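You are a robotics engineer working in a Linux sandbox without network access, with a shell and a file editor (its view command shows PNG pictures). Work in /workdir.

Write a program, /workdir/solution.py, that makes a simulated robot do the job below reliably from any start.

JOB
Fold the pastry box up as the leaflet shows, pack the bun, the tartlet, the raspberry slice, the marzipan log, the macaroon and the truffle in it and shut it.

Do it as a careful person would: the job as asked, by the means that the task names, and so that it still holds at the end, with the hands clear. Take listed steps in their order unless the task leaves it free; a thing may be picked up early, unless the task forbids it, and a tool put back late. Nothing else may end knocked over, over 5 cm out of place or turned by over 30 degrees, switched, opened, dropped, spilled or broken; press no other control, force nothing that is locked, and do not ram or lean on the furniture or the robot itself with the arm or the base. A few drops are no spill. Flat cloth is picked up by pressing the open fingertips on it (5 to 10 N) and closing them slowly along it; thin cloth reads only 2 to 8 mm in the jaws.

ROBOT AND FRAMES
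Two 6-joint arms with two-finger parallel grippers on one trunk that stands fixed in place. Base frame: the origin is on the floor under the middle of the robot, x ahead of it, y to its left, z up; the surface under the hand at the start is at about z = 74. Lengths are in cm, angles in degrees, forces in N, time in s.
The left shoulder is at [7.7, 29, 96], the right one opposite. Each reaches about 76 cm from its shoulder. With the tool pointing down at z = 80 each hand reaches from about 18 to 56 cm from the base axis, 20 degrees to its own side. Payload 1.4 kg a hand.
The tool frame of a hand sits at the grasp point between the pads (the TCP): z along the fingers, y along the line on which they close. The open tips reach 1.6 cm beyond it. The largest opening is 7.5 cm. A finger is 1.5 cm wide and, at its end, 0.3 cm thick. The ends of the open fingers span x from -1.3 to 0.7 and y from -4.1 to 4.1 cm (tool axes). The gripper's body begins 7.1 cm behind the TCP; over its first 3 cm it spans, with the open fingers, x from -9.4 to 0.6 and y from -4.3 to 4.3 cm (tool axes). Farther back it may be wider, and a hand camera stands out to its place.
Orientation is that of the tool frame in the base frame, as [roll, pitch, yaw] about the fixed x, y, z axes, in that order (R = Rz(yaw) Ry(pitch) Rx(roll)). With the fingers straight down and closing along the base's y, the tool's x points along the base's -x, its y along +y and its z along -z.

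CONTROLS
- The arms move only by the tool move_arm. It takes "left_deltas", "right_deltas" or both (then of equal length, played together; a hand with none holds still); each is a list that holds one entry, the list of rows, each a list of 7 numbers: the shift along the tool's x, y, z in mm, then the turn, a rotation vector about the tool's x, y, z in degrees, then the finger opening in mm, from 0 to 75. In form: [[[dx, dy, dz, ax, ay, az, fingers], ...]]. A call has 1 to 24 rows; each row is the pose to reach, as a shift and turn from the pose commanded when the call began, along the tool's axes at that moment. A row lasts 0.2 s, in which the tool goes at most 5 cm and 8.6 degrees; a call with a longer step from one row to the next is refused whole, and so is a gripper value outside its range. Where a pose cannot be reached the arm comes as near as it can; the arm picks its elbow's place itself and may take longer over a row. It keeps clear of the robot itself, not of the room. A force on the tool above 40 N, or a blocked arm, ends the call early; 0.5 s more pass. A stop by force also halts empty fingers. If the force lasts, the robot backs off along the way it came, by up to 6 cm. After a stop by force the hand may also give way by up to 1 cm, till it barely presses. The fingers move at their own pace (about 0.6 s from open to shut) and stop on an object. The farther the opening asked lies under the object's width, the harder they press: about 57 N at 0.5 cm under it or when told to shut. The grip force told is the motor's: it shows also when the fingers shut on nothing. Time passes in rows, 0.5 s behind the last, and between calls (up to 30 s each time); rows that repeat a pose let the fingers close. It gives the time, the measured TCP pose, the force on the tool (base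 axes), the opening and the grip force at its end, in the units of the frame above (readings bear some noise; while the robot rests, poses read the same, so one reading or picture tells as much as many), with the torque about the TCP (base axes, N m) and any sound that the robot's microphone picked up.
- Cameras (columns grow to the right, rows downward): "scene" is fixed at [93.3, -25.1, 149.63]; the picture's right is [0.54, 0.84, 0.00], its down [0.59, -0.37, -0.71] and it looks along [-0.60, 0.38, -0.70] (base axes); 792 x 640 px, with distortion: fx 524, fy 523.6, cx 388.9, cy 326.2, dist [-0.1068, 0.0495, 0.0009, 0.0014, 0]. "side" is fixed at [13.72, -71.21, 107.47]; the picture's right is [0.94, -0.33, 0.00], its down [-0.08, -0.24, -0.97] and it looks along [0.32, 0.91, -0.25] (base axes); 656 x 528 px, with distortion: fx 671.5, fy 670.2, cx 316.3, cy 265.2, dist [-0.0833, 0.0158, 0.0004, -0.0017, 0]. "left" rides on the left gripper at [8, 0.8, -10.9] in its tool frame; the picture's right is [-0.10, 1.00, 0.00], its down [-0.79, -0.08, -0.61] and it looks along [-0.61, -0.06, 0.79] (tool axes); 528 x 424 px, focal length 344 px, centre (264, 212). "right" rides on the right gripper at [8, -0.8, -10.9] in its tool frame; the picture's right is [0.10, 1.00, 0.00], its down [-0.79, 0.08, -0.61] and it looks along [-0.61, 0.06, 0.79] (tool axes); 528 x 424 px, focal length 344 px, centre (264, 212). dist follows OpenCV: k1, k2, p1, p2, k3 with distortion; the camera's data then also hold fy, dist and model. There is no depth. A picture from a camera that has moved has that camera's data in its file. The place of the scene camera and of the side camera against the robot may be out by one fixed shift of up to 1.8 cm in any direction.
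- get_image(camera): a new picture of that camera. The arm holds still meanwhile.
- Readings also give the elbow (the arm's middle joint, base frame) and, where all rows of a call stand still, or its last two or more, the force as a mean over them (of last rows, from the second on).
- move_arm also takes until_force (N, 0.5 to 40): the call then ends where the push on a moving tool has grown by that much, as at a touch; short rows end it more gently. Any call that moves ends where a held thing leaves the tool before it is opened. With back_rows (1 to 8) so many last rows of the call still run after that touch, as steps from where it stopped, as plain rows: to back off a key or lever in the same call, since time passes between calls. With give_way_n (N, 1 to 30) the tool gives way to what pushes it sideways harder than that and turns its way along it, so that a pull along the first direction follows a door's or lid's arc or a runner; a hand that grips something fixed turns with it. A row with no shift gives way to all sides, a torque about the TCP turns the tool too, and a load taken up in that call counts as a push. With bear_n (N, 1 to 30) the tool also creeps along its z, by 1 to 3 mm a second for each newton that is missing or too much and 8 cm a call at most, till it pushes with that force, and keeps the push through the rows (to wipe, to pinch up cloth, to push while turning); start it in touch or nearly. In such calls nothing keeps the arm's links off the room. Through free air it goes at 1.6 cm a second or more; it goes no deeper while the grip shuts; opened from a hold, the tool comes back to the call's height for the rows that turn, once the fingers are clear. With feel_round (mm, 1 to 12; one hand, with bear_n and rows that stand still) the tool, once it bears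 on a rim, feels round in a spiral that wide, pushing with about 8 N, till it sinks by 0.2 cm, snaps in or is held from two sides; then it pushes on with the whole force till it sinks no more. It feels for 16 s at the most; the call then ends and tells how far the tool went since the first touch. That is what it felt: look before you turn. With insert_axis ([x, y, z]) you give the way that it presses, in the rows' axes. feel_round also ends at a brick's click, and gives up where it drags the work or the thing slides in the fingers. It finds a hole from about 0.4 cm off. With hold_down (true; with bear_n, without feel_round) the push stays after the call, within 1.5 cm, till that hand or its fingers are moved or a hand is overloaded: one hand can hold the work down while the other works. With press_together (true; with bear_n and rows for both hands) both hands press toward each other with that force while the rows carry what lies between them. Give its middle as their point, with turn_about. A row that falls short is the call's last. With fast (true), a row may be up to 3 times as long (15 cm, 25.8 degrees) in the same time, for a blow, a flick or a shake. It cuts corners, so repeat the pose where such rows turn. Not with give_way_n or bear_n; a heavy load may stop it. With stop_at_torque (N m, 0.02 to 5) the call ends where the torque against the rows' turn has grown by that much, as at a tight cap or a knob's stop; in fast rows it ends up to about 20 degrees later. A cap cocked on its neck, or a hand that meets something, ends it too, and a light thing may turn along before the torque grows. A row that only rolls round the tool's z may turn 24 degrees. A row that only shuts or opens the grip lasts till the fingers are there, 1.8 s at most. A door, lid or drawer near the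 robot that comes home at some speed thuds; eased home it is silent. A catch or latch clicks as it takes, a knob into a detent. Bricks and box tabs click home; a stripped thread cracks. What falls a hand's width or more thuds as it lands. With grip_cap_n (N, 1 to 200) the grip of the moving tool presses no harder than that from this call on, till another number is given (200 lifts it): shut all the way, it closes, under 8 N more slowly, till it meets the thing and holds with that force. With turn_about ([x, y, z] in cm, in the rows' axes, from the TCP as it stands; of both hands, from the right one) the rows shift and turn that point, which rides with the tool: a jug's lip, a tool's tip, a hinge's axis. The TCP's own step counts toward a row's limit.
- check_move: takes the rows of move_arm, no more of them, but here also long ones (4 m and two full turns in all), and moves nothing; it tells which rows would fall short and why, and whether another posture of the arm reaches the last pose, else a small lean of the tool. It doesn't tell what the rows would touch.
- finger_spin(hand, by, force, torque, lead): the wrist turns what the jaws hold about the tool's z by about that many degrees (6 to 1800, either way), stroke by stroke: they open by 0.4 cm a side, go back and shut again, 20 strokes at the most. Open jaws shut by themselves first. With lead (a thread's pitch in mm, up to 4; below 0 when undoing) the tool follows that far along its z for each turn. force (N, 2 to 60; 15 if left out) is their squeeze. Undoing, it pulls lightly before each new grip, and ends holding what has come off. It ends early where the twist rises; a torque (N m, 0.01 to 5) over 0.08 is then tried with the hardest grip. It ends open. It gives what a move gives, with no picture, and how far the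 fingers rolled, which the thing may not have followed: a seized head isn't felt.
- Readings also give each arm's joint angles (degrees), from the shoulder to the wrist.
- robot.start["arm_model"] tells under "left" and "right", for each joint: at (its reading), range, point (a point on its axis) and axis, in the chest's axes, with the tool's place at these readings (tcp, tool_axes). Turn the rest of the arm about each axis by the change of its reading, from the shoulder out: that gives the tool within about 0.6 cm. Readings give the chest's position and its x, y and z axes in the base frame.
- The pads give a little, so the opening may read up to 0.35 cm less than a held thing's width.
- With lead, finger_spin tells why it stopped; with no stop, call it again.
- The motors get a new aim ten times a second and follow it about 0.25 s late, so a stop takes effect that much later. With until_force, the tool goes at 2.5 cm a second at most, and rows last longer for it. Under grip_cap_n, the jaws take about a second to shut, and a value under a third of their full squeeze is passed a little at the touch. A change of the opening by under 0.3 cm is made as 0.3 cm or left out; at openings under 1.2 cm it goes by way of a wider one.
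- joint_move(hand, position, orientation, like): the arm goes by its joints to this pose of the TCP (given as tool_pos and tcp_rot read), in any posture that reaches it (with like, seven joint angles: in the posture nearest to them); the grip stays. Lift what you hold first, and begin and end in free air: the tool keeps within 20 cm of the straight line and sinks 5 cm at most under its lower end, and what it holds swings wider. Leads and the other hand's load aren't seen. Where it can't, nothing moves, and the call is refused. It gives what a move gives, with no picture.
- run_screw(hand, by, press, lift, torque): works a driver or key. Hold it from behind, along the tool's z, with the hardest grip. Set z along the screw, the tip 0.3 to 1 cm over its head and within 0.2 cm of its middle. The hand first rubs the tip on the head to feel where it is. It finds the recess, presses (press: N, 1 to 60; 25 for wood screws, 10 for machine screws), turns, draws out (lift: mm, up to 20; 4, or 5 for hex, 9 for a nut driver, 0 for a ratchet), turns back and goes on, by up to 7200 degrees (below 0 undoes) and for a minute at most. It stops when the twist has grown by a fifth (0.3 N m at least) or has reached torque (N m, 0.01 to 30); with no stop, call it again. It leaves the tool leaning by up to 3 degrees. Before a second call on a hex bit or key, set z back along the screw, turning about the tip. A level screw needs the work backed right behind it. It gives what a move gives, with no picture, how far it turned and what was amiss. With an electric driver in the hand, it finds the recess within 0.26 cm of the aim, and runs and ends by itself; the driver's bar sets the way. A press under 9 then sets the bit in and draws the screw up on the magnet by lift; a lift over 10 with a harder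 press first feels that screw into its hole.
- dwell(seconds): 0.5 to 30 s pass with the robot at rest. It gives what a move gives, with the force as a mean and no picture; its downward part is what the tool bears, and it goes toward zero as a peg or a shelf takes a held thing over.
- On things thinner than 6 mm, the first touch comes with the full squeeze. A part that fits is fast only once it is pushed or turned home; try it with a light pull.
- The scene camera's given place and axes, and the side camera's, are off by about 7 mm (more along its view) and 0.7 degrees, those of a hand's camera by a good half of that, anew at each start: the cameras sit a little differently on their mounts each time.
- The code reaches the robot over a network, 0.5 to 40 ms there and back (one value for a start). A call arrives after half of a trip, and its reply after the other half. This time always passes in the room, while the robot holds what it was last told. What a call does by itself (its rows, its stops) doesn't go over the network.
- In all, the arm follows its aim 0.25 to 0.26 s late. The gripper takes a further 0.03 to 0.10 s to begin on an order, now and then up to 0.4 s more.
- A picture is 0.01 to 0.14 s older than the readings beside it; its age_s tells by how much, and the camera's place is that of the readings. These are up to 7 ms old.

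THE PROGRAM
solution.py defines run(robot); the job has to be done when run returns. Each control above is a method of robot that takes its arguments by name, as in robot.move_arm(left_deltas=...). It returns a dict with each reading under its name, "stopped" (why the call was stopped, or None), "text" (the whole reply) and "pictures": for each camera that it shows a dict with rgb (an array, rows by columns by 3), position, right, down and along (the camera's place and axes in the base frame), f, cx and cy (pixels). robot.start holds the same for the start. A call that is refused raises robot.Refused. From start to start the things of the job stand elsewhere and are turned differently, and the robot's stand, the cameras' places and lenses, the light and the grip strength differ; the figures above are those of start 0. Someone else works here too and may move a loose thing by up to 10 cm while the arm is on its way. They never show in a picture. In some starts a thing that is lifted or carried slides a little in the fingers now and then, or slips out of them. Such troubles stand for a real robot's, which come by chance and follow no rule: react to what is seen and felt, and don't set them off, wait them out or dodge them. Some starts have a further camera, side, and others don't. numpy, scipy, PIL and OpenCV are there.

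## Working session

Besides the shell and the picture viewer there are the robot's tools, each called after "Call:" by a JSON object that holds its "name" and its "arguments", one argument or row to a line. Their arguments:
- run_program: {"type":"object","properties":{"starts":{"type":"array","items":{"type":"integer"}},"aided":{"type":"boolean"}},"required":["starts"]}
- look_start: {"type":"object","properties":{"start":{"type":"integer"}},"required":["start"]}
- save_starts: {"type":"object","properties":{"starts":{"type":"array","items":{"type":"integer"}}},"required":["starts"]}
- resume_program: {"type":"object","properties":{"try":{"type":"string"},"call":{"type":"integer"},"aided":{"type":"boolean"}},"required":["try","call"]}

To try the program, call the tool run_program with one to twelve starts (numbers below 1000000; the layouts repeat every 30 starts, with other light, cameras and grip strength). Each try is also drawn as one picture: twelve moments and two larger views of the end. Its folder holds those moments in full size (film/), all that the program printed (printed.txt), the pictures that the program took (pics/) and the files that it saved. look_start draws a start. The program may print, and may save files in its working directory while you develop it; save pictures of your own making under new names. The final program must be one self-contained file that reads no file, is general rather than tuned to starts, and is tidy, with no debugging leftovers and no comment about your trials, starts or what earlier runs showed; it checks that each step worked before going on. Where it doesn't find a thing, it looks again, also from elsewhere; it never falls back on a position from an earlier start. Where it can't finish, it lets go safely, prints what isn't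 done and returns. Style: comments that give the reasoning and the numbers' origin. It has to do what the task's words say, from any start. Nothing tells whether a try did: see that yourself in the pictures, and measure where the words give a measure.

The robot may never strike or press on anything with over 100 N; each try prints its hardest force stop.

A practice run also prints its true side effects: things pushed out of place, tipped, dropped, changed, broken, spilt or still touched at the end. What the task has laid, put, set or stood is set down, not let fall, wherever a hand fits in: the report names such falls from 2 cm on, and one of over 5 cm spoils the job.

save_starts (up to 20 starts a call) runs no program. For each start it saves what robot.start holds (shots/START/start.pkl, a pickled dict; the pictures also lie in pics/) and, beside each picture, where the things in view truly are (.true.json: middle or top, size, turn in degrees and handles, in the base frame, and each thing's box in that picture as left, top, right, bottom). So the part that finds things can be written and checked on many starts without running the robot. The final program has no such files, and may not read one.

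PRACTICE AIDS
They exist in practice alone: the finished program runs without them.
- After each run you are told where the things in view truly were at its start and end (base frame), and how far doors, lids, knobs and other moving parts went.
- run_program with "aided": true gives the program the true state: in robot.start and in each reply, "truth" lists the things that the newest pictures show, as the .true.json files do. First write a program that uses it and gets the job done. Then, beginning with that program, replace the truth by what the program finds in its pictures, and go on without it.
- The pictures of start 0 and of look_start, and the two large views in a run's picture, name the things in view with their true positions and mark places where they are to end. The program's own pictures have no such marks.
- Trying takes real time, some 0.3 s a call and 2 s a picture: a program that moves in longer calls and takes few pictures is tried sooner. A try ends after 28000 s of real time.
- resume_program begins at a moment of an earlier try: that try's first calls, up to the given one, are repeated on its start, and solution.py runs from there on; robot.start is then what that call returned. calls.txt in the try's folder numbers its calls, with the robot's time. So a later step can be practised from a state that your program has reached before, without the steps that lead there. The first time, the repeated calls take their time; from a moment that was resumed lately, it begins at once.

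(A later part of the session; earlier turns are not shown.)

```bash
cd /workdir && wc -l src/*.py dev/*.py
```

```text
    72 src/00_head.py
   259 src/10_arm.py
   143 src/20_model.py
   225 src/30_vision.py
    57 src/40_calibrate.py
    67 src/45_ground.py
    79 src/50_plan.py
   404 src/55_fold.py
   337 src/70_job.py
     7 dev/build.py
    10 dev/cal1.py
    25 dev/cal2.py
    29 dev/cal3.py
    17 dev/cmds.py
     8 dev/draw.py
    31 dev/dv.py
    19 dev/e1.py
     8 dev/e10.py
    18 dev/e11.py
    22 dev/e2.py
    26 dev/e3.py
    43 dev/e4.py
    26 dev/e5.py
    44 dev/e6.py
     6 dev/e7.py
     9 dev/e8.py
    11 dev/e9.py
    23 dev/feas.py
    23 dev/feas2.py
    15 dev/fitk.py
    28 dev/kin0.py
   106 dev/lib0.py
    98 dev/lib1.py
    57 dev/lib2.py
    13 dev/mont.py
    32 dev/off.py
   217 dev/old_50_fold.py
    31 dev/old_xlib.py
    22 dev/rect0.py
    16 dev/rect1.py
    12 dev/rect2.py
    12 dev/stops.py
    13 dev/t1.py
    12 dev/t2.py
    19 dev/t3.py
     8 dev/t4.py
    16 dev/t5.py
    14 dev/t6.py
    22 dev/t7.py
    12 dev/top.py
    14 dev/top2.py
   144 dev/vis0.py
    54 dev/wrap.py
    35 dev/x1.py
    23 dev/x2.py
     2 dev/x3.py
    19 dev/x4.py
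    11 dev/x5.py
    32 dev/x_shut057.py
    20 dev/x_tuck046.py
    39 dev/xlib.py
  3216 total
```

```bash
cd /workdir && cat src/00_head.py src/10_arm.py
```

```text
"""Fold the pastry box, pack six pastries in it and shut it.

Units are cm, degrees, N and N m.  A hand's pose is that of the point midway between the ends of its
fingertips, in the base frame, as corrected by the calibration that the program makes at its start.
"""
import re
from collections import namedtuple
from contextlib import suppress

import cv2
import numpy as np
from scipy.ndimage import distance_transform_edt
from scipy.sparse import coo_matrix
from scipy.sparse.csgraph import dijkstra
from scipy.spatial.transform import Rotation

TABLE = 74.0                      # the task's figure; the calibration takes up what it is out by
X, Y, UP = np.eye(3)
DOWN = np.diag([-1.0, 1.0, -1.0])  # the tool's axes with the fingers straight down


class Trouble(Exception):
    """A step went wrong in a way that another attempt may mend."""


class GiveUp(Exception):
    """The job can't be finished."""


def unit(v):
    v = np.asarray(v, float)
    return v / np.linalg.norm(v)


def turn(axis, degrees):
    return cv2.Rodrigues(np.radians(degrees) * np.asarray(axis, float))[0]


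def turn_vector(R):
    return Rotation.from_matrix(R).as_rotvec(degrees=True)


def yaw_turns(degrees):
    """Turns about the vertical, for an array of angles."""
    c, s = np.cos(np.radians(degrees)), np.sin(np.radians(degrees))
    o = np.zeros_like(c)
    return np.stack([c, -s, o, s, c, o, o, o, o + 1], -1).reshape(np.shape(c) + (3, 3))


def sin(degrees):
    return np.sin(np.radians(degrees))


def cos(degrees):
    return np.cos(np.radians(degrees))


def wrap(degrees):
    return (degrees + 180) % 360 - 180


def grid(*axes):
    """All combinations of the given values, one to a row."""
    return np.stack(np.meshgrid(*axes, indexing="ij"), -1).reshape(-1, len(axes))


def pointing_down(closing):
    """The tool's axes with the fingers straight down, closing along the given level direction."""
    y = unit(closing)
    return np.column_stack([np.cross(y, -UP), y, -UP])


# ---------------------------------------------------------------------------------------- the arms

# Link sizes are those of the robot's arm model.  The arm is a turret, three parallel pitch joints
# and a two-joint wrist; the fingertips lie 4.4 cm off the last joint's axis.
UPPER_ARM, FOREARM, WRIST_DROP = 26.4, np.array([24.5, 0, 6.0]), 7.4
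WRIST_TO_TIP = np.array([4.4, 0, 18.23])
TCP_TO_TIP = np.array([0, 0, 1.6])
STRETCH = 51.3                                         # shoulder to pitch joint, just short of straight
RANGE = np.array([[-140, -88, -88, -178, -88, -118], [140, 118, 85, -4, 88, 118.0]])
PLATFORM = 15, 93                                      # its front edge (x) and its top (z)
STIFFNESS = np.array([80, 80, 80, 10, 10, 10.0])       # N m/rad: joint lag against the force read

# The left hand's camera in the tool frame (from the tips); the right one is its mirror image.
CAMERA_PLACE = np.array([8.01, 0.79, -12.54])
CAMERA_AXES = np.array([[-.0975, .9952, 0], [-.7869, -.077, -.6122], [-.6093, -.0598, .7907]]).T

# What the calibration seeks, and how large each part is apt to be: six joint offsets, a shift of
# the arm's foot, and a shift and a turn of the camera on its mount.
CALIBRATION_SPREAD = np.array([.5, .7, .7, 3, 2, 4, 1.5, 1.5, .8, .4, .4, .4, .4, .4, .4])

# A pose to reach with an opening in cm, and the force (acting at a point) and moment that the hand
# is to exert there.
Step = namedtuple("Step", "tip R opening force at moment", defaults=(None, None, None))


def chain(foot, q):
    """Tip pose, joint axes and points on them, for the joint angles q."""
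    R = turn(UP, q[0])
    p = foot + R @ (2 * X)
    axes, points = [UP], [foot]
    for angle, link in zip(q[1:4], (UPPER_ARM * UP, FOREARM, -WRIST_DROP * UP)):
        axes.append(R[:, 1])
        points.append(p)
        R = R @ turn(Y, angle)
        p = p + R @ link
    axes.append(R[:, 0])
    R = R @ turn(X, q[4])
    axes.append(R[:, 2])
    R = R @ turn(UP, q[5]) @ DOWN
    return p + R @ WRIST_TO_TIP, R, np.array(axes), np.array(points + [p, p])


def solve_chain(foot, tip, R):
    """Joint angles for tip poses (arrays of them, too) and the stretch that they ask of the arm."""
    w = tip - R @ WRIST_TO_TIP - foot
    turret = np.degrees(np.arctan2(w[..., 1], w[..., 0]))
    M = yaw_turns(-turret) @ R @ DOWN
    pitch = np.degrees(np.arctan2(M[..., 0, 2], M[..., 2, 2]))
    sway = np.degrees(np.arcsin(np.clip(-M[..., 1, 2], -1, 1)))
    spin = np.degrees(np.arctan2(M[..., 1, 0], M[..., 1, 1]))
    out = np.hypot(w[..., 0], w[..., 1]) - 2 + WRIST_DROP * sin(pitch)
    up = w[..., 2] + WRIST_DROP * cos(pitch)
    stretch, fore = np.hypot(out, up), np.linalg.norm(FOREARM)
    bend = np.arccos(np.clip((stretch ** 2 - UPPER_ARM ** 2 - fore ** 2) / (2 * UPPER_ARM * fore), -1, 1))
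    shoulder = np.degrees(np.arctan2(out, up) - np.arctan2(fore * np.sin(bend), UPPER_ARM + fore * np.cos(bend)))
    elbow = np.degrees(bend - np.arctan2(FOREARM[0], FOREARM[2]))
    return np.stack([turret, shoulder, elbow, pitch - shoulder - elbow, sway, spin], -1), stretch


class Arm:
    """One arm: its readings, its calibration and the pose that it was last told."""

    def __init__(self, side, start):
        self.side = side
        sign = 1 if side == "left" else -1
        self.foot = np.array([6, 30 * sign, 95.99])
        self.camera_place = CAMERA_PLACE * [1, sign, 1]
        self.camera_axes = CAMERA_AXES * np.outer([1, sign, 1], [sign, 1, 1])
        self.calibration = np.zeros(15)
        self.read(start)
        self.aim, self.sure = self.read_pose, True        # the last command, and whether it is known exactly
        self.aim_opening = min(self.opening, 7.5)

    def read(self, reply):
        get = lambda name: reply[f"{self.side}_{name}"]
        R = Rotation.from_euler("xyz", get("tcp_rot"), degrees=True).as_matrix()
        self.read_pose = np.array(get("tool_pos")), R
        self.joints = solve_chain(self.foot, self.read_pose[0] + R @ TCP_TO_TIP, R)[0]
        self.opening, self.grip, self.force = get("opening"), get("grasp_force"), np.array(get("force"))
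        self.posture = get("joint angles")

    def pose(self, joints=None, calibration=None):
        c = self.calibration if calibration is None else calibration
        return chain(self.foot + c[6:9], (self.joints if joints is None else joints) + c[:6])[:2]

    def camera(self, joints=None, calibration=None):
        c = self.calibration if calibration is None else calibration
        tip, R = self.pose(joints, c)
        return tip + R @ (self.camera_place + c[9:12]), R @ turn(c[12:], 1) @ self.camera_axes

    def parts(self):
        """Corners of convex bodies that cover the arm: two fingers (wedges), the hand, the links."""
        tip, R, _, joints = chain(self.foot + self.calibration[6:9], self.joints + self.calibration[:6])
        finger = np.array([(.7, 0, 0), (-.6, 0, 0), (.7, .3, 0), (-.6, .3, 0), (.7, 0, -8.6), (.7, 2.8, -8.6),
                           (.7, 2.8, -6.9), (-9.4, 0, -6.9), (-9.4, 2.8, -6.9)]) + self.opening / 2 * Y
        hand = [finger, finger * [1, -1, 1], grid((-9.4, 1), (-5, 5), (-18, -8.6)), grid((0, 10), (-3, 3), (-16, -10))]
        link = grid(*[(-3.5, 3.5)] * 3)
        return [tip + part @ R.T for part in hand] + [np.r_[a + link, b + link] for a, b in zip(joints[1:4], joints[2:5])]

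    def joints_for(self, tip, R):
        q, stretch = solve_chain(self.foot + self.calibration[6:9], tip, R)
        return q - self.calibration[:6], stretch

    def margin(self, tip, R):
        """How far poses lie within the arm's range, in degrees (1 cm of stretch or of room counts as 4)."""
        q, stretch = self.joints_for(tip, R)
        low, high = self.limits()
        return np.minimum(4 * np.minimum(STRETCH - stretch, self.room(tip, R, q)), np.minimum(q - low, high - q).min(-1))

    def room(self, tip, R, q):
        """The room that the controller has left between the hand and the platform under the shoulders.
        The balls are those that match the answers of check_move."""
        wrist, pitch = tip - R @ WRIST_TO_TIP, q[..., 1:4].sum(-1)
        joint = wrist + WRIST_DROP * np.stack([sin(pitch) * cos(q[..., 0]), sin(pitch) * sin(q[..., 0]), cos(pitch)], -1)
        balls = [(wrist, 7), (joint, 7), (tip + R @ self.camera_place, 5)] + [(tip + R @ [-4.4, y, -10], 6) for y in (4, -4)]
        return np.min([np.minimum(np.hypot(np.maximum(p[..., 0] - PLATFORM[0], 0), np.maximum(p[..., 2] - PLATFORM[1], 0)),
                                  np.linalg.norm((p - self.foot)[..., :2], axis=-1) - 5) - radius for p, radius in balls], 0)

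    def limits(self):
        """The stops hold for the true angles, and the controller minds them in the read ones."""
        return RANGE[0] - np.minimum(self.calibration[:6], 0), RANGE[1] - np.maximum(self.calibration[:6], 0)

    def strain(self, step):
        """How far a step's force puts the command from the hand.  At about 1 the arm counts as blocked."""
        (p, R), (p0, R0) = self.command(step), self.command(step._replace(force=None))
        return max(np.linalg.norm(p - p0) / 15, np.linalg.norm(turn_vector(R @ R0.T)) / 28)

    def command(self, step):
        """The TCP pose to ask for.  The joints are springs, so a force is had by aiming each joint
        beyond its place by the torque that the force needs there."""
        q = self.joints_for(step.tip, step.R)[0]
        if step.force is not None:
            _, _, axes, points = chain(self.foot + self.calibration[6:9], q + self.calibration[:6])
            at = step.tip if step.at is None else step.at
            torque = np.cross(axes, at - points) @ step.force / 100
            if step.moment is not None:
                torque = torque + axes @ step.moment
            q = q + np.degrees(torque / STIFFNESS)
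        tip, R = chain(self.foot, q)[:2]
        return tip - R @ TCP_TO_TIP, R

    def rows(self, commands, pace):
        """Commands (place, axes, opening) cut into rows; a pace of 1 is just under the limit of 5 cm and
        8.6 degrees a row."""
        (p0, R0), rows = self.aim, []
        for p, R, opening in commands:
            change = turn_vector(R0.T @ R)
            count = int(max(np.linalg.norm(p - p0) / 4.7, np.linalg.norm(change) / 8.2) / pace) + 1
            rows += [(p0 + (p - p0) * k / count, R0 @ turn(change, k / count), opening) for k in range(1, count + 1)]
            p0, R0 = p, R
        return rows

    def deltas(self, rows):
        p0, R0 = self.aim
        return [[*map(float, 10 * R0.T @ (p - p0)), *map(float, turn_vector(R0.T @ R)), float(np.clip(10 * opening, 0, 75))]
                for p, R, opening in rows]


class Body:
    """Both arms, and the calls that move them."""

    def __init__(self, robot):
        self.robot = robot
        self.left, self.right = Arm("left", robot.start), Arm("right", robot.start)
        self.heard = ""

    def take(self, reply):
        self.left.read(reply)
        self.right.read(reply)
        self.heard += reply["text"]
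        return reply

    def stopped(self, moving, before):
        """A stop sets both arms' commands to where the hands were at that moment."""
        for arm in (self.left, self.right):
            arm.aim, arm.sure = arm.read_pose if arm is moving else before[arm], False

    def move(self, arm, steps, pace=0.7, carrying=False, **options):
        """Runs one arm through the steps.  A stop or a pose out of reach is Trouble.  The robot also stops
        when card merely slides between the fingers; that counts only while `carrying`."""
        other = self.right if arm is self.left else self.left
        plans, kept = {arm: arm.rows([(*arm.command(step), step.opening) for step in steps], pace)}, other.aim
        for _ in range(8):
            while plans[arm]:
                count, before = min(len(plans[arm]), 24), {a: a.read_pose for a in (arm, other)}
                parts = {a: (rows + rows[-1:] * count)[:count] for a, rows in plans.items()}
                reply = self.take(self.robot.move_arm(**{a.side + "_deltas": [a.deltas(rows)] for a, rows in parts.items()}, **options))
                for a, rows in parts.items():
                    a.aim, a.aim_opening = rows[-1][:2], rows[-1][2]
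                if reply["stopped"]:
                    break
                if "out of reach" in reply["text"]:
                    arm.aim, arm.sure = arm.read_pose, False
                    raise Trouble(f"the {arm.side} hand fell short of a pose")
                plans = {arm: plans[arm][24:]}
            else:
                return
            self.stopped(arm, before)
            slipped = re.search(r"in row (\d+).*left the tool", reply["stopped"])
            if carrying or not slipped:
                break
            again = other.rows([(*kept, other.aim_opening)], 1)
            rest = plans[arm][int(slipped[1]) - 1:]
            plans = {arm: arm.rows(rest + rest[-1:] * (len(again) - len(rest)), 1), other: again}
        raise Trouble(reply["stopped"])

    def anchor(self, arm):
        """Moves are counted from the last command, which a stop leaves known to half a centimetre only.
        A joint move names its pose outright, and so makes it exact again.  Only in free air."""
        place, R = arm.aim
        try:
            reply = self.take(self.robot.joint_move(hand=arm.side, position=place.tolist(), like=arm.posture,
                                                    orientation=Rotation.from_matrix(R).as_euler("xyz", degrees=True).tolist()))
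            arm.sure = not reply["stopped"]
        except self.robot.Refused:
            arm.aim = arm.read_pose

    def settle(self, arm, step):
        """Friction leaves the wrist joints up to 2 degrees short.  Aiming as far beyond brings them
        home, and the same friction then keeps them there."""
        goal = arm.joints_for(step.tip, step.R)[0]
        if np.linalg.norm(arm.pose()[0] - step.tip) > 0.25 or abs(goal - arm.joints).max() > 1:
            beyond = Step(*arm.pose(goal + np.clip(goal - arm.joints, -3, 3)), step.opening)
            self.move(arm, [beyond] * 3 + [step])

    def wait(self, seconds):
        before = {arm: arm.read_pose for arm in (self.left, self.right)}
        reply = self.take(self.robot.dwell(seconds=seconds))
        if reply["stopped"]:
            self.stopped(None, before)
            raise Trouble(reply["stopped"])

    def travel(self, arm, goal, height, **options):
        """To a pose by way of a safe height over the table.  The wrist joints go straight to their
        new angles, so that the last one unwinds the way that it can."""
        (tip, R), level = arm.pose(), TABLE + height
        over = lambda p: np.array([p[0], p[1], max(p[2], level)])
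        low, high = arm.limits()

        def reachable(p, R):
            """A leaning hand may have to come more upright at that height."""
            for _ in range(15):
                if arm.margin(p, R) > 2 or arm.joints_for(p, R)[0][3] < -60:
                    break
                R = turn(unit(np.cross(p - arm.foot, UP) * [1, 1, 0]), 3) @ R
            return np.clip(arm.joints_for(p, R)[0], low + 2, high - 2)

        q0, q1 = reachable(over(tip), R), reachable(over(goal.tip), goal.R)
        count = int(max(np.abs(q1 - q0).max() / 5.5, np.linalg.norm(goal.tip - tip) / 3.5)) + 1
        steps = [Step(*arm.pose(q0), arm.aim_opening)]
        if not arm.sure:
            self.move(arm, steps)
            self.anchor(arm)
        for share in np.arange(1, count + 1) / count:
            p, R = arm.pose(q0 + (q1 - q0) * share)
            steps.append(Step(*arm.pose(reachable(over(p), R)), goal.opening))
        self.move(arm, steps + [goal], pace=1, **options)
```

```bash
cd /workdir && cat src/20_model.py src/30_vision.py
```

```text
# ----------------------------------------------------------------------------------------- the box

# The blank as measured in the hand cameras' pictures.  Its frame lies in the middle of the base,
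# halfway through the 0.3 cm card, with y toward the lid.
HALF_CARD = 0.15
Panel = namedtuple("Panel", "parent crease outward outline")


def mirrored(points):
    return [(-x, y) for x, y in points[::-1]]


def symmetric(*points):
    return list(points) + mirrored(points)


PANELS = {
    "base": Panel(None, (0, 0), (0, 1), symmetric((9.15, -8.15), (9.15, 8.15))),
    "front wall": Panel("base", (0, -8.15), (0, -1), symmetric((9.27, -12.96), (9.27, -8.15))),
    "wall top": Panel("front wall", (0, -12.96), (0, -1), symmetric((8.85, -13.64), (8.85, -12.96))),
    "inner wall": Panel("wall top", (0, -13.64), (0, -1), symmetric((8.6, -18.33), (8.85, -13.64))),
    "back wall": Panel("base", (0, 8.15), (0, 1), symmetric((9.15, 8.15), (9.15, 12.95))),
    "lid": Panel("back wall", (0, 12.95), (0, 1), symmetric((8.67, 12.95), (8.67, 28.3))),
    "lid flap": Panel("lid", (0, 28.3), (0, 1), symmetric((8.15, 28.3), (7.07, 32.27))),
}
for _name, _sign, _flip in (("right", 1, list), ("left", -1, mirrored)):
    PANELS[_name + " side"] = Panel("base", (9.15 * _sign, 0), (_sign, 0), _flip(
        [(9.15, -7.82), (13.95, -7.82), (13.95, 7.82), (9.15, 7.82)]))
    PANELS[_name + " front ear"] = Panel(_name + " side", (11.6 * _sign, -7.82), (0, -1), _flip(
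        [(9.45, -7.82), (9.45, -13.82), (12.8, -13.82), (13.77, -11.8), (13.77, -7.82)]))
    PANELS[_name + " back ear"] = Panel(_name + " side", (11.6 * _sign, 7.82), (0, 1), _flip(
        [(13.77, 7.82), (13.77, 11.3), (12.8, 13.32), (9.45, 13.32), (9.45, 7.82)]))
    PANELS[_name + " lid wing"] = Panel("lid", (8.67 * _sign, 21.9), (_sign, 0), _flip(
        [(8.67, 13.6), (9.5, 13.75), (10.4, 14.5), (11.65, 15.95), (12.63, 17.9), (12.63, 25.95), (8.67, 27.65)]))
NAMES = list(PANELS)
CUT, CREASE, SLOT = range(3)


def crease_of(name):
    """A point on a panel's crease, the direction into the panel and the axis that folds it up."""
    point, outward = (np.array([*v, 0.0]) for v in PANELS[name][1:3])
    return point, outward, np.cross(outward, UP)


def carried_by(names):
    """These panels and all that hang on them."""
    carried = set(names)
    for name in NAMES:
        if PANELS[name].parent in carried:
            carried.add(name)
    return carried


def placements(angles):
    """Each panel's turn and shift from where it lies in the flat blank."""
    placed = {"base": (np.eye(3), np.zeros(3))}
    for name in NAMES[1:]:
        point, _, axis = crease_of(name)
        R, (parent_R, parent_t) = turn(axis, angles[name]), placed[PANELS[name].parent]
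        placed[name] = parent_R @ R, parent_t + parent_R @ (point - R @ point)
    return tuple(np.array([placed[name][k] for name in NAMES]) for k in (0, 1))


def make_marks(spacing=0.6):
    """Points along all that shows as a line: cut edges, creases and the two slots."""
    def on_crease(name, q):
        point, outward, axis = (v[:2] for v in crease_of(name))
        along = np.array(PANELS[name].outline) @ axis
        return abs((q - point) @ outward) < 1e-6 and along.min() <= q @ axis <= along.max()

    lines = [(0, SLOT, (x - 1.6, -7.53), (x + 1.6, -7.53)) for x in (-5, 5)]
    for index, (name, panel) in enumerate(PANELS.items()):
        for a, b in zip(panel.outline, panel.outline[1:] + panel.outline[:1]):
            middle = np.add(a, b) / 2
            if panel.parent and on_crease(name, middle):
                if name not in ("wall top", "inner wall"):    # these two blur into one broad line
                    lines.append((index, CREASE, a, b))
            elif not any(PANELS[other].parent == name and on_crease(other, middle) for other in NAMES):
                lines.append((index, CUT, a, b))
    rows = []
    for index, kind, a, b in lines:
        a, b = np.array([*a, 0.0]), np.array([*b, 0.0])
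        count = int(np.linalg.norm(b - a) / spacing)
        rows += [[index, kind, *(a + (b - a) * (k + 0.5) / count), *unit(b - a)] for k in range(count)]
    rows = np.array(rows)
    return rows[:, 0].astype(int), rows[:, 1].astype(int), rows[:, 2:5], rows[:, 5:8]


def half_planes(outline):
    corners = np.array(outline)
    sides = np.roll(corners, -1, 0) - corners
    normals = np.c_[sides[:, 1], -sides[:, 0]] / np.linalg.norm(sides, axis=1)[:, None]
    return normals, (normals * corners).sum(1)


MARK_PANEL, MARK_KIND, MARK_POINT, MARK_ALONG = make_marks()
BOUNDS = [half_planes(panel.outline) for panel in PANELS.values()]


def ray_hits(eye, points, turns, shifts):
    """At what share of the way from the eye to each point each panel is met (inf where it isn't)."""
    shares = np.full((len(NAMES), len(points)), np.inf)
    for index, (normals, limits) in enumerate(BOUNDS):
        start, ways = (eye - shifts[index]) @ turns[index], (points - eye) @ turns[index]
        share = -start[2] / np.where(abs(ways[:, 2]) < 1e-9, 1e-9, ways[:, 2])
        inside = ((start[:2] + share[:, None] * ways[:, :2]) @ normals.T - limits).max(1) < 0.05
        shares[index] = np.where(inside & (share > 0), share, np.inf)
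    return shares


class Box:
    """Where the box is believed to be (x, y, yaw) and how far each crease is folded."""

    def __init__(self, place, angles=None):
        self.place = np.array(place, float)
        self.angles = dict(angles or dict.fromkeys(NAMES, 0.0))

    def copy(self):
        return Box(self.place, self.angles)

    @property
    def R(self):
        return turn(UP, self.place[2])

    @property
    def origin(self):
        return np.array([*self.place[:2], TABLE + HALF_CARD])

    def point(self, local):
        return self.origin + np.asarray(local, float) @ self.R.T

    def step(self, step):
        """A step given in the box's frame, in the base frame."""
        turned = lambda v: None if v is None else self.R @ v
        return Step(self.point(step.tip), self.R @ step.R, step.opening, turned(step.force),
                    None if step.at is None else self.point(step.at), turned(step.moment))

    def marks(self, points=MARK_POINT, panels=MARK_PANEL):
        """Points of the flat blank, where the folds have taken them (in the box's frame)."""
        turns, shifts = placements(self.angles)
        return np.einsum("nij,nj->ni", turns[panels], points) + shifts[panels]


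# ---------------------------------------------------------------------------------- seeing the box

OUTLINE, FAINT, BUSY = range(3)      # how a mark shows: card against table, a crease, card on card
Marks = namedtuple("Marks", "points panels normals looks scale")
# A fit holds the first camera with what is known of its pose, the standard errors of the place and
# the loose creases, the marks found and sought on each panel, and the share found of all sought.
Fit = namedtuple("Fit", "box eye axes information doubt found support count")


def sample(image, pixels):
    pixels = pixels.astype(np.float32)
    return cv2.remap(image, pixels[..., 0], pixels[..., 1], cv2.INTER_LINEAR, borderValue=0)


class View:
    """A picture with its camera, and the three maps that the box is found by."""

    def __init__(self, picture, arm=None, others=(), mount=None):
        """`arm` carries the camera, `others` may be in its way, and `mount` is a fixed camera's true pose."""
        self.picture, self.rgb = picture, picture["rgb"]
        if arm:
            (self.eye, self.axes), self.joints, self.tip = arm.camera(), arm.joints, arm.pose()[0]
        else:
            u, _, vt = np.linalg.svd(np.array([picture[k] for k in ("right", "down", "along")], float).T)
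            self.eye, self.axes = mount or (np.array(picture["position"], float), u @ vt)    # the given axes are rounded
        self.free = self.clear_of_arms(arm, others)
        image = self.rgb.astype(np.float32) + 4
        smooth = cv2.GaussianBlur(image, (0, 0), 0.9)
        # log(red / blue) ignores light and shade; card stands about 0.27 above the table in it.
        self.tan = np.log(smooth[..., 0] / smooth[..., 2])
        self.light = np.log(cv2.GaussianBlur(image.mean(2), (0, 0), 0.6))
        # The flutes in a cut edge show as dark dashes, which make the picture busy there.
        slopes = cv2.Sobel(self.light, -1, 1, 0) ** 2 + cv2.Sobel(self.light, -1, 0, 1) ** 2
        self.busy = np.sqrt(cv2.GaussianBlur(slopes, (0, 0), 1.3)) / 8

    def clear_of_arms(self, rider, others):
        """1 where no part of the robot is in the way.  A hand's body fills the last quarter of its own picture."""
        mask = np.zeros(self.rgb.shape[:2], np.uint8)
        parts = [part for arm in others for part in arm.parts()] + [grid((0, PLATFORM[0]), (-42, 42), (88, PLATFORM[1]))]
        if rider:
            mask[int(0.77 * len(mask)):] = 1
            parts += rider.parts()[:2]
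        for part in parts:
            part = part[(part - self.eye) @ self.axes[:, 2] > 2]
            if len(part) > 2:
                cv2.fillConvexPoly(mask, cv2.convexHull(np.int32(self.project(part))), 1)
        return 1 - cv2.dilate(mask, np.ones((17, 17), np.uint8)).astype(np.float32)

    def pixels(self, Q):
        """Pixels of points given in the camera's own axes."""
        depth, p = np.maximum(Q[..., 2], 1e-3), self.picture
        x, y = Q[..., 0] / depth, Q[..., 1] / depth
        if "dist" in p:
            k1, k2, p1, p2, k3 = p["dist"]
            r2 = np.minimum(x * x + y * y, 1.3)           # the polynomial holds only within the picture
            gain = 1 + r2 * (k1 + r2 * (k2 + r2 * k3))
            x, y = x * gain + 2 * p1 * x * y + p2 * (r2 + 2 * x * x), y * gain + p1 * (r2 + 2 * y * y) + 2 * p2 * x * y
        return np.stack([p["f"] * x + p["cx"] - 0.5, p.get("fy", p["f"]) * y + p["cy"] - 0.5], -1)

    def project(self, points):
        return self.pixels((points - self.eye) @ self.axes)


def outline_of(box, eye):
    """The marks, the way off each across the line of sight, and whether a ray passing just there meets
    no panel, which makes the mark part of the outline (all in the box's frame)."""
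    turns, shifts = placements(box.angles)
    P, along = box.marks(), np.einsum("nij,nj->ni", turns[MARK_PANEL], MARK_ALONG)
    beside = np.cross(along, P - eye)
    beside *= (np.sign((beside * np.cross(along, turns[MARK_PANEL, :, 2])).sum(1)) / np.linalg.norm(beside, axis=1))[:, None]
    return P, beside, np.isinf(ray_hits(eye, P + 0.6 * beside, turns, shifts).min(0))


def visible_marks(view, box, eye, axes, left_out=()):
    """The box's marks that this camera sees, and what each should look like from there."""
    eye, axes = (eye - box.origin) @ box.R, box.R.T @ axes
    turns, shifts = placements(box.angles)
    P, _, alone = outline_of(box, eye)
    along, normal = np.einsum("nij,nj->ni", turns[MARK_PANEL], MARK_ALONG), turns[MARK_PANEL, :, 2]
    project = lambda points: view.pixels((points - eye) @ axes)
    uv, distance = project(P), np.linalg.norm(P - eye, axis=1)
    scale = view.picture["f"] / distance                                   # pixels to the cm
    run = project(P + 0.1 * along) - uv
    length = np.linalg.norm(run, axis=1) + 1e-9
    normals = np.c_[run[:, 1], -run[:, 0]] / length[:, None]
    across = ((project(P + 0.1 * np.cross(along, normal)) - uv) * normals).sum(1)
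    normals *= np.where(across < 0, -1, 1)[:, None]
    facing = np.sign(((eye - P) * normal).sum(1))

    hits = ray_hits(eye, P + normal * (facing * HALF_CARD)[:, None], turns, shifts)
    hits[MARK_PANEL, np.arange(len(P))] = np.inf
    seen = (hits.min(0) > 1 - 0.45 / distance) & (length > 0.03 * scale) & (sample(view.free, uv[None])[0] > 0.9)
    flat = np.array([abs(box.angles[name]) < 12 for name in NAMES])[MARK_PANEL]
    seen &= (MARK_KIND != CREASE) | (flat & (facing > 0) & (abs(across) > 0.04 * scale))
    seen &= ~np.isin(MARK_PANEL, left_out)

    looks = np.where(MARK_KIND == CUT, np.where(alone, OUTLINE, BUSY), np.where(MARK_KIND == CREASE, FAINT, BUSY))
    outer_face = np.sign(((project(P + 0.1 * normal) - uv) * normals).sum(1))
    lift = HALF_CARD * np.where(looks == OUTLINE, outer_face, np.where(MARK_KIND == CUT, 0, facing))
    return Marks(*(a[seen] for a in (MARK_POINT + np.outer(lift, UP), MARK_PANEL, normals, looks, scale)))


def line_evidence(view, uv, marks, reach):
    """How much each pixel within reach along each mark's normal looks like that mark, 0 to 1."""
    pad = 9
    offsets = np.arange(-reach - pad, reach + pad + 1)
    line = uv[:, None] + offsets[None, :, None] * marks.normals[:, None]
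    sideways = (0.12 * marks.scale[:, None] * np.c_[-marks.normals[:, 1], marks.normals[:, 0]])[:, None]
    strip = lambda image: sum(sample(image, line + k * sideways) for k in range(-2, 3)) / 5
    at = lambda a, k: a[:, pad + k:a.shape[1] - pad + k]

    tan, busy, light = strip(view.tan), strip(view.busy), cv2.blur(strip(view.light), (3, 1))
    step = (at(tan, -2) + at(tan, -1) / 2 - at(tan, 1) / 2 - at(tan, 2)) / 1.5
    width = np.clip(np.round(0.4 * marks.scale), 2, 7).astype(int)[:, None]      # half a crease's width
    columns = np.arange(pad, len(offsets) - pad)[None]
    dip = np.minimum(*(np.take_along_axis(light, columns + s * width, 1) for s in (1, -1))) - at(light, 0)
    dashes = at(busy, 0) - np.minimum(at(busy, -5), at(busy, 5)) / 2
    # Each is scaled by about half of what a true line gives; a dip over 0.2 is a slot, not a crease.
    strength = np.choose(marks.looks[:, None], [step / 0.15, np.where(dip < 0.2, dip / 0.06, 0), dashes / 0.045])
    strength = (np.maximum(strength, 0) ** 2).astype(np.float32)
    peak = cv2.dilate(strength, np.ones((1, 7), np.uint8))
    free = cv2.erode(strip(view.free), np.ones((1, 7), np.uint8))
    return strength ** 2 / ((1 + peak) * (peak + 1e-6)) * (at(free, 0) > 0.95)


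def nearest_line(evidence, blur):
    """The offset of the line within about `blur` pixels of each mark, and the trust in it."""
    offsets = np.arange(evidence.shape[1]) - evidence.shape[1] // 2
    weights = evidence * np.exp(-0.5 * (offsets / blur) ** 2)
    total = weights.sum(1)
    return (weights * offsets).sum(1) / (total + 1e-9), total / (total + 0.35 + 0.02 * blur)


def fit_box(views, box, loose=(), unknown=(), play=(0.12, 0.3), blurs=(7, 5, 3.5, 2.5, 2, 1.5, 1.5), roam=2.0):
    """Draws the box's marks onto the lines in the pictures.  It varies the box's place (by about
    `roam` cm), the loose creases and, by `play` (cm, degrees), each camera.  What hangs on an unknown
    crease is left out."""
    own = 3 + len(loose)
    spread = np.r_[[roam, roam, 3 * roam], np.full(len(loose), 15.0), np.tile(np.repeat(play, 3), len(views))]
    left_out = [NAMES.index(name) for name in carried_by(unknown)]

    def varied(x, k):
        other = Box(box.place + x[:3], box.angles)
        other.angles.update({name: box.angles[name] + change for name, change in zip(loose, x[3:])})
        view, (shift, tilt) = views[k], x[own + 6 * k:][:6].reshape(2, 3)
        pivot, R = view.eye + 16 * view.axes[:, 2], turn(tilt, 1)             # about the fingertips
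        return other, pivot + shift + R @ (view.eye - pivot), R @ view.axes

    def pixels(x, k, marks):
        other, eye, axes = varied(x, k)
        return views[k].pixels((other.point(other.marks(marks.points, marks.panels)) - eye) @ axes)

    x = np.zeros(len(spread))
    for blur in blurs:
        information, pull, found = np.zeros((len(x), len(x))), np.zeros(len(x)), np.zeros((len(NAMES), 2))
        for k, view in enumerate(views):
            marks = visible_marks(view, *varied(x, k), left_out)
            if not len(marks.points):
                continue
            uv, J = pixels(x, k, marks), np.zeros((len(marks.points), len(x)))
            offsets, trust = nearest_line(line_evidence(view, uv, marks, int(3 * blur) + 1), blur)
            for i in (*range(own), *range(own + 6 * k, own + 6 * k + 6)):
                J[:, i] = ((pixels(x + 0.01 * np.eye(len(x))[i], k, marks) - uv) * marks.normals).sum(1) / 0.01
            weights = trust * np.array([1, 0.5, 0.4])[marks.looks] / (2 * blur ** 2)
            information, pull = information + J.T @ (J * weights[:, None]), pull + J.T @ (weights * offsets)
            np.add.at(found, marks.panels, np.c_[trust > 0.4, np.ones(len(trust))])
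        x = x + np.linalg.solve(information + np.diag(spread ** -2), pull - x / spread ** 2)
    doubt = np.sqrt(np.diag(np.linalg.inv(information + np.diag(spread ** -2))))[:own]
    hit, count = found.sum(0)
    return Fit(*varied(x, 0), information[own:own + 6, own:own + 6], doubt, found, hit / max(count, 20), count)


def score_box(views, box, names, blur):
    """Marks of these panels that find their line count for a guess, and those that don't against it."""
    score = 0.0
    for view in views:
        marks = visible_marks(view, box, view.eye, view.axes, [k for k, name in enumerate(NAMES) if name not in names])
        if len(marks.points):
            uv = view.project(box.point(box.marks(marks.points, marks.panels)))
            trust = nearest_line(line_evidence(view, uv, marks, int(3 * blur)), blur)[1]
            score += ((trust - 0.35) * np.array([1, 0.4, 0.7])[marks.looks]).sum()
    return score


def search_box(view, box, span, swing, pitch, keep=3, unknown=()):
    """The likeliest places within span (cm) and swing (degrees), on a grid of that pitch: those where
    card colour lies inside the box's outline and table colour outside it."""
    eye = (view.eye - box.origin) @ box.R if swing < 90 else 100 * UP
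    P, beside, alone = outline_of(box, eye)
    chosen = alone & (MARK_KIND == CUT) & ~np.isin(MARK_PANEL, [NAMES.index(name) for name in carried_by(unknown)])
    chosen = np.flatnonzero(chosen)[::max(1, int(1.5 * pitch))]
    P, out = P[chosen], beside[chosen] * 0.9 * pitch
    shifts = grid(*[np.arange(-span, span + 0.01, pitch)] * 2, [0.0]).astype(np.float32)
    yaws, scores = box.place[2] + np.arange(-swing, swing + 0.01, 3 * pitch), []
    for yaw in yaws:
        inner, outer = (view.project((box.origin + (P + s * out) @ turn(UP, yaw).T).astype(np.float32) + shifts[:, None])
                        for s in (-1, 1))
        step = sample(view.tan, inner) - sample(view.tan, outer)
        shade = sample(view.light, inner) - sample(view.light, outer)
        like = np.exp(-((step - 0.28) / 0.14) ** 2) * (shade > -0.9) * (shade < 0.25)
        scores.append(((like - 0.25) * sample(view.free, inner) * sample(view.free, outer)).sum(1))
    scores, places = np.array(scores), []
    for _ in range(keep):
        i, k = np.unravel_index(scores.argmax(), scores.shape)
        places.append([*(box.place[:2] + shifts[k, :2]), yaws[i]])
        scores[np.ix_(abs(wrap(yaws - yaws[i])) < 8 * pitch, abs(shifts - shifts[k]).max(1) < 2.5 * pitch)] = -np.inf
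    return places


def merit(fit):
    return fit.count * (fit.support - 0.45)


def find_box(views, box, span, swing, pitch, unknown=(), **options):
    """The best fit from the likeliest places in each picture."""
    places = [place for view in views for place in search_box(view, box, span, swing, pitch, 4 - min(len(views), 2), unknown)]
    return max((fit_box(views, Box(place, box.angles), unknown=unknown, **options) for place in places), key=merit)


def best_guess(views, box, guesses):
    """The box with those of the guessed crease angles that the pictures bear out best."""
    boxes = [Box(box.place, {**box.angles, **guess}) for guess in guesses]
    return max(boxes, key=lambda guess: score_box(views, guess, carried_by(guesses[0]), 2.5))
```

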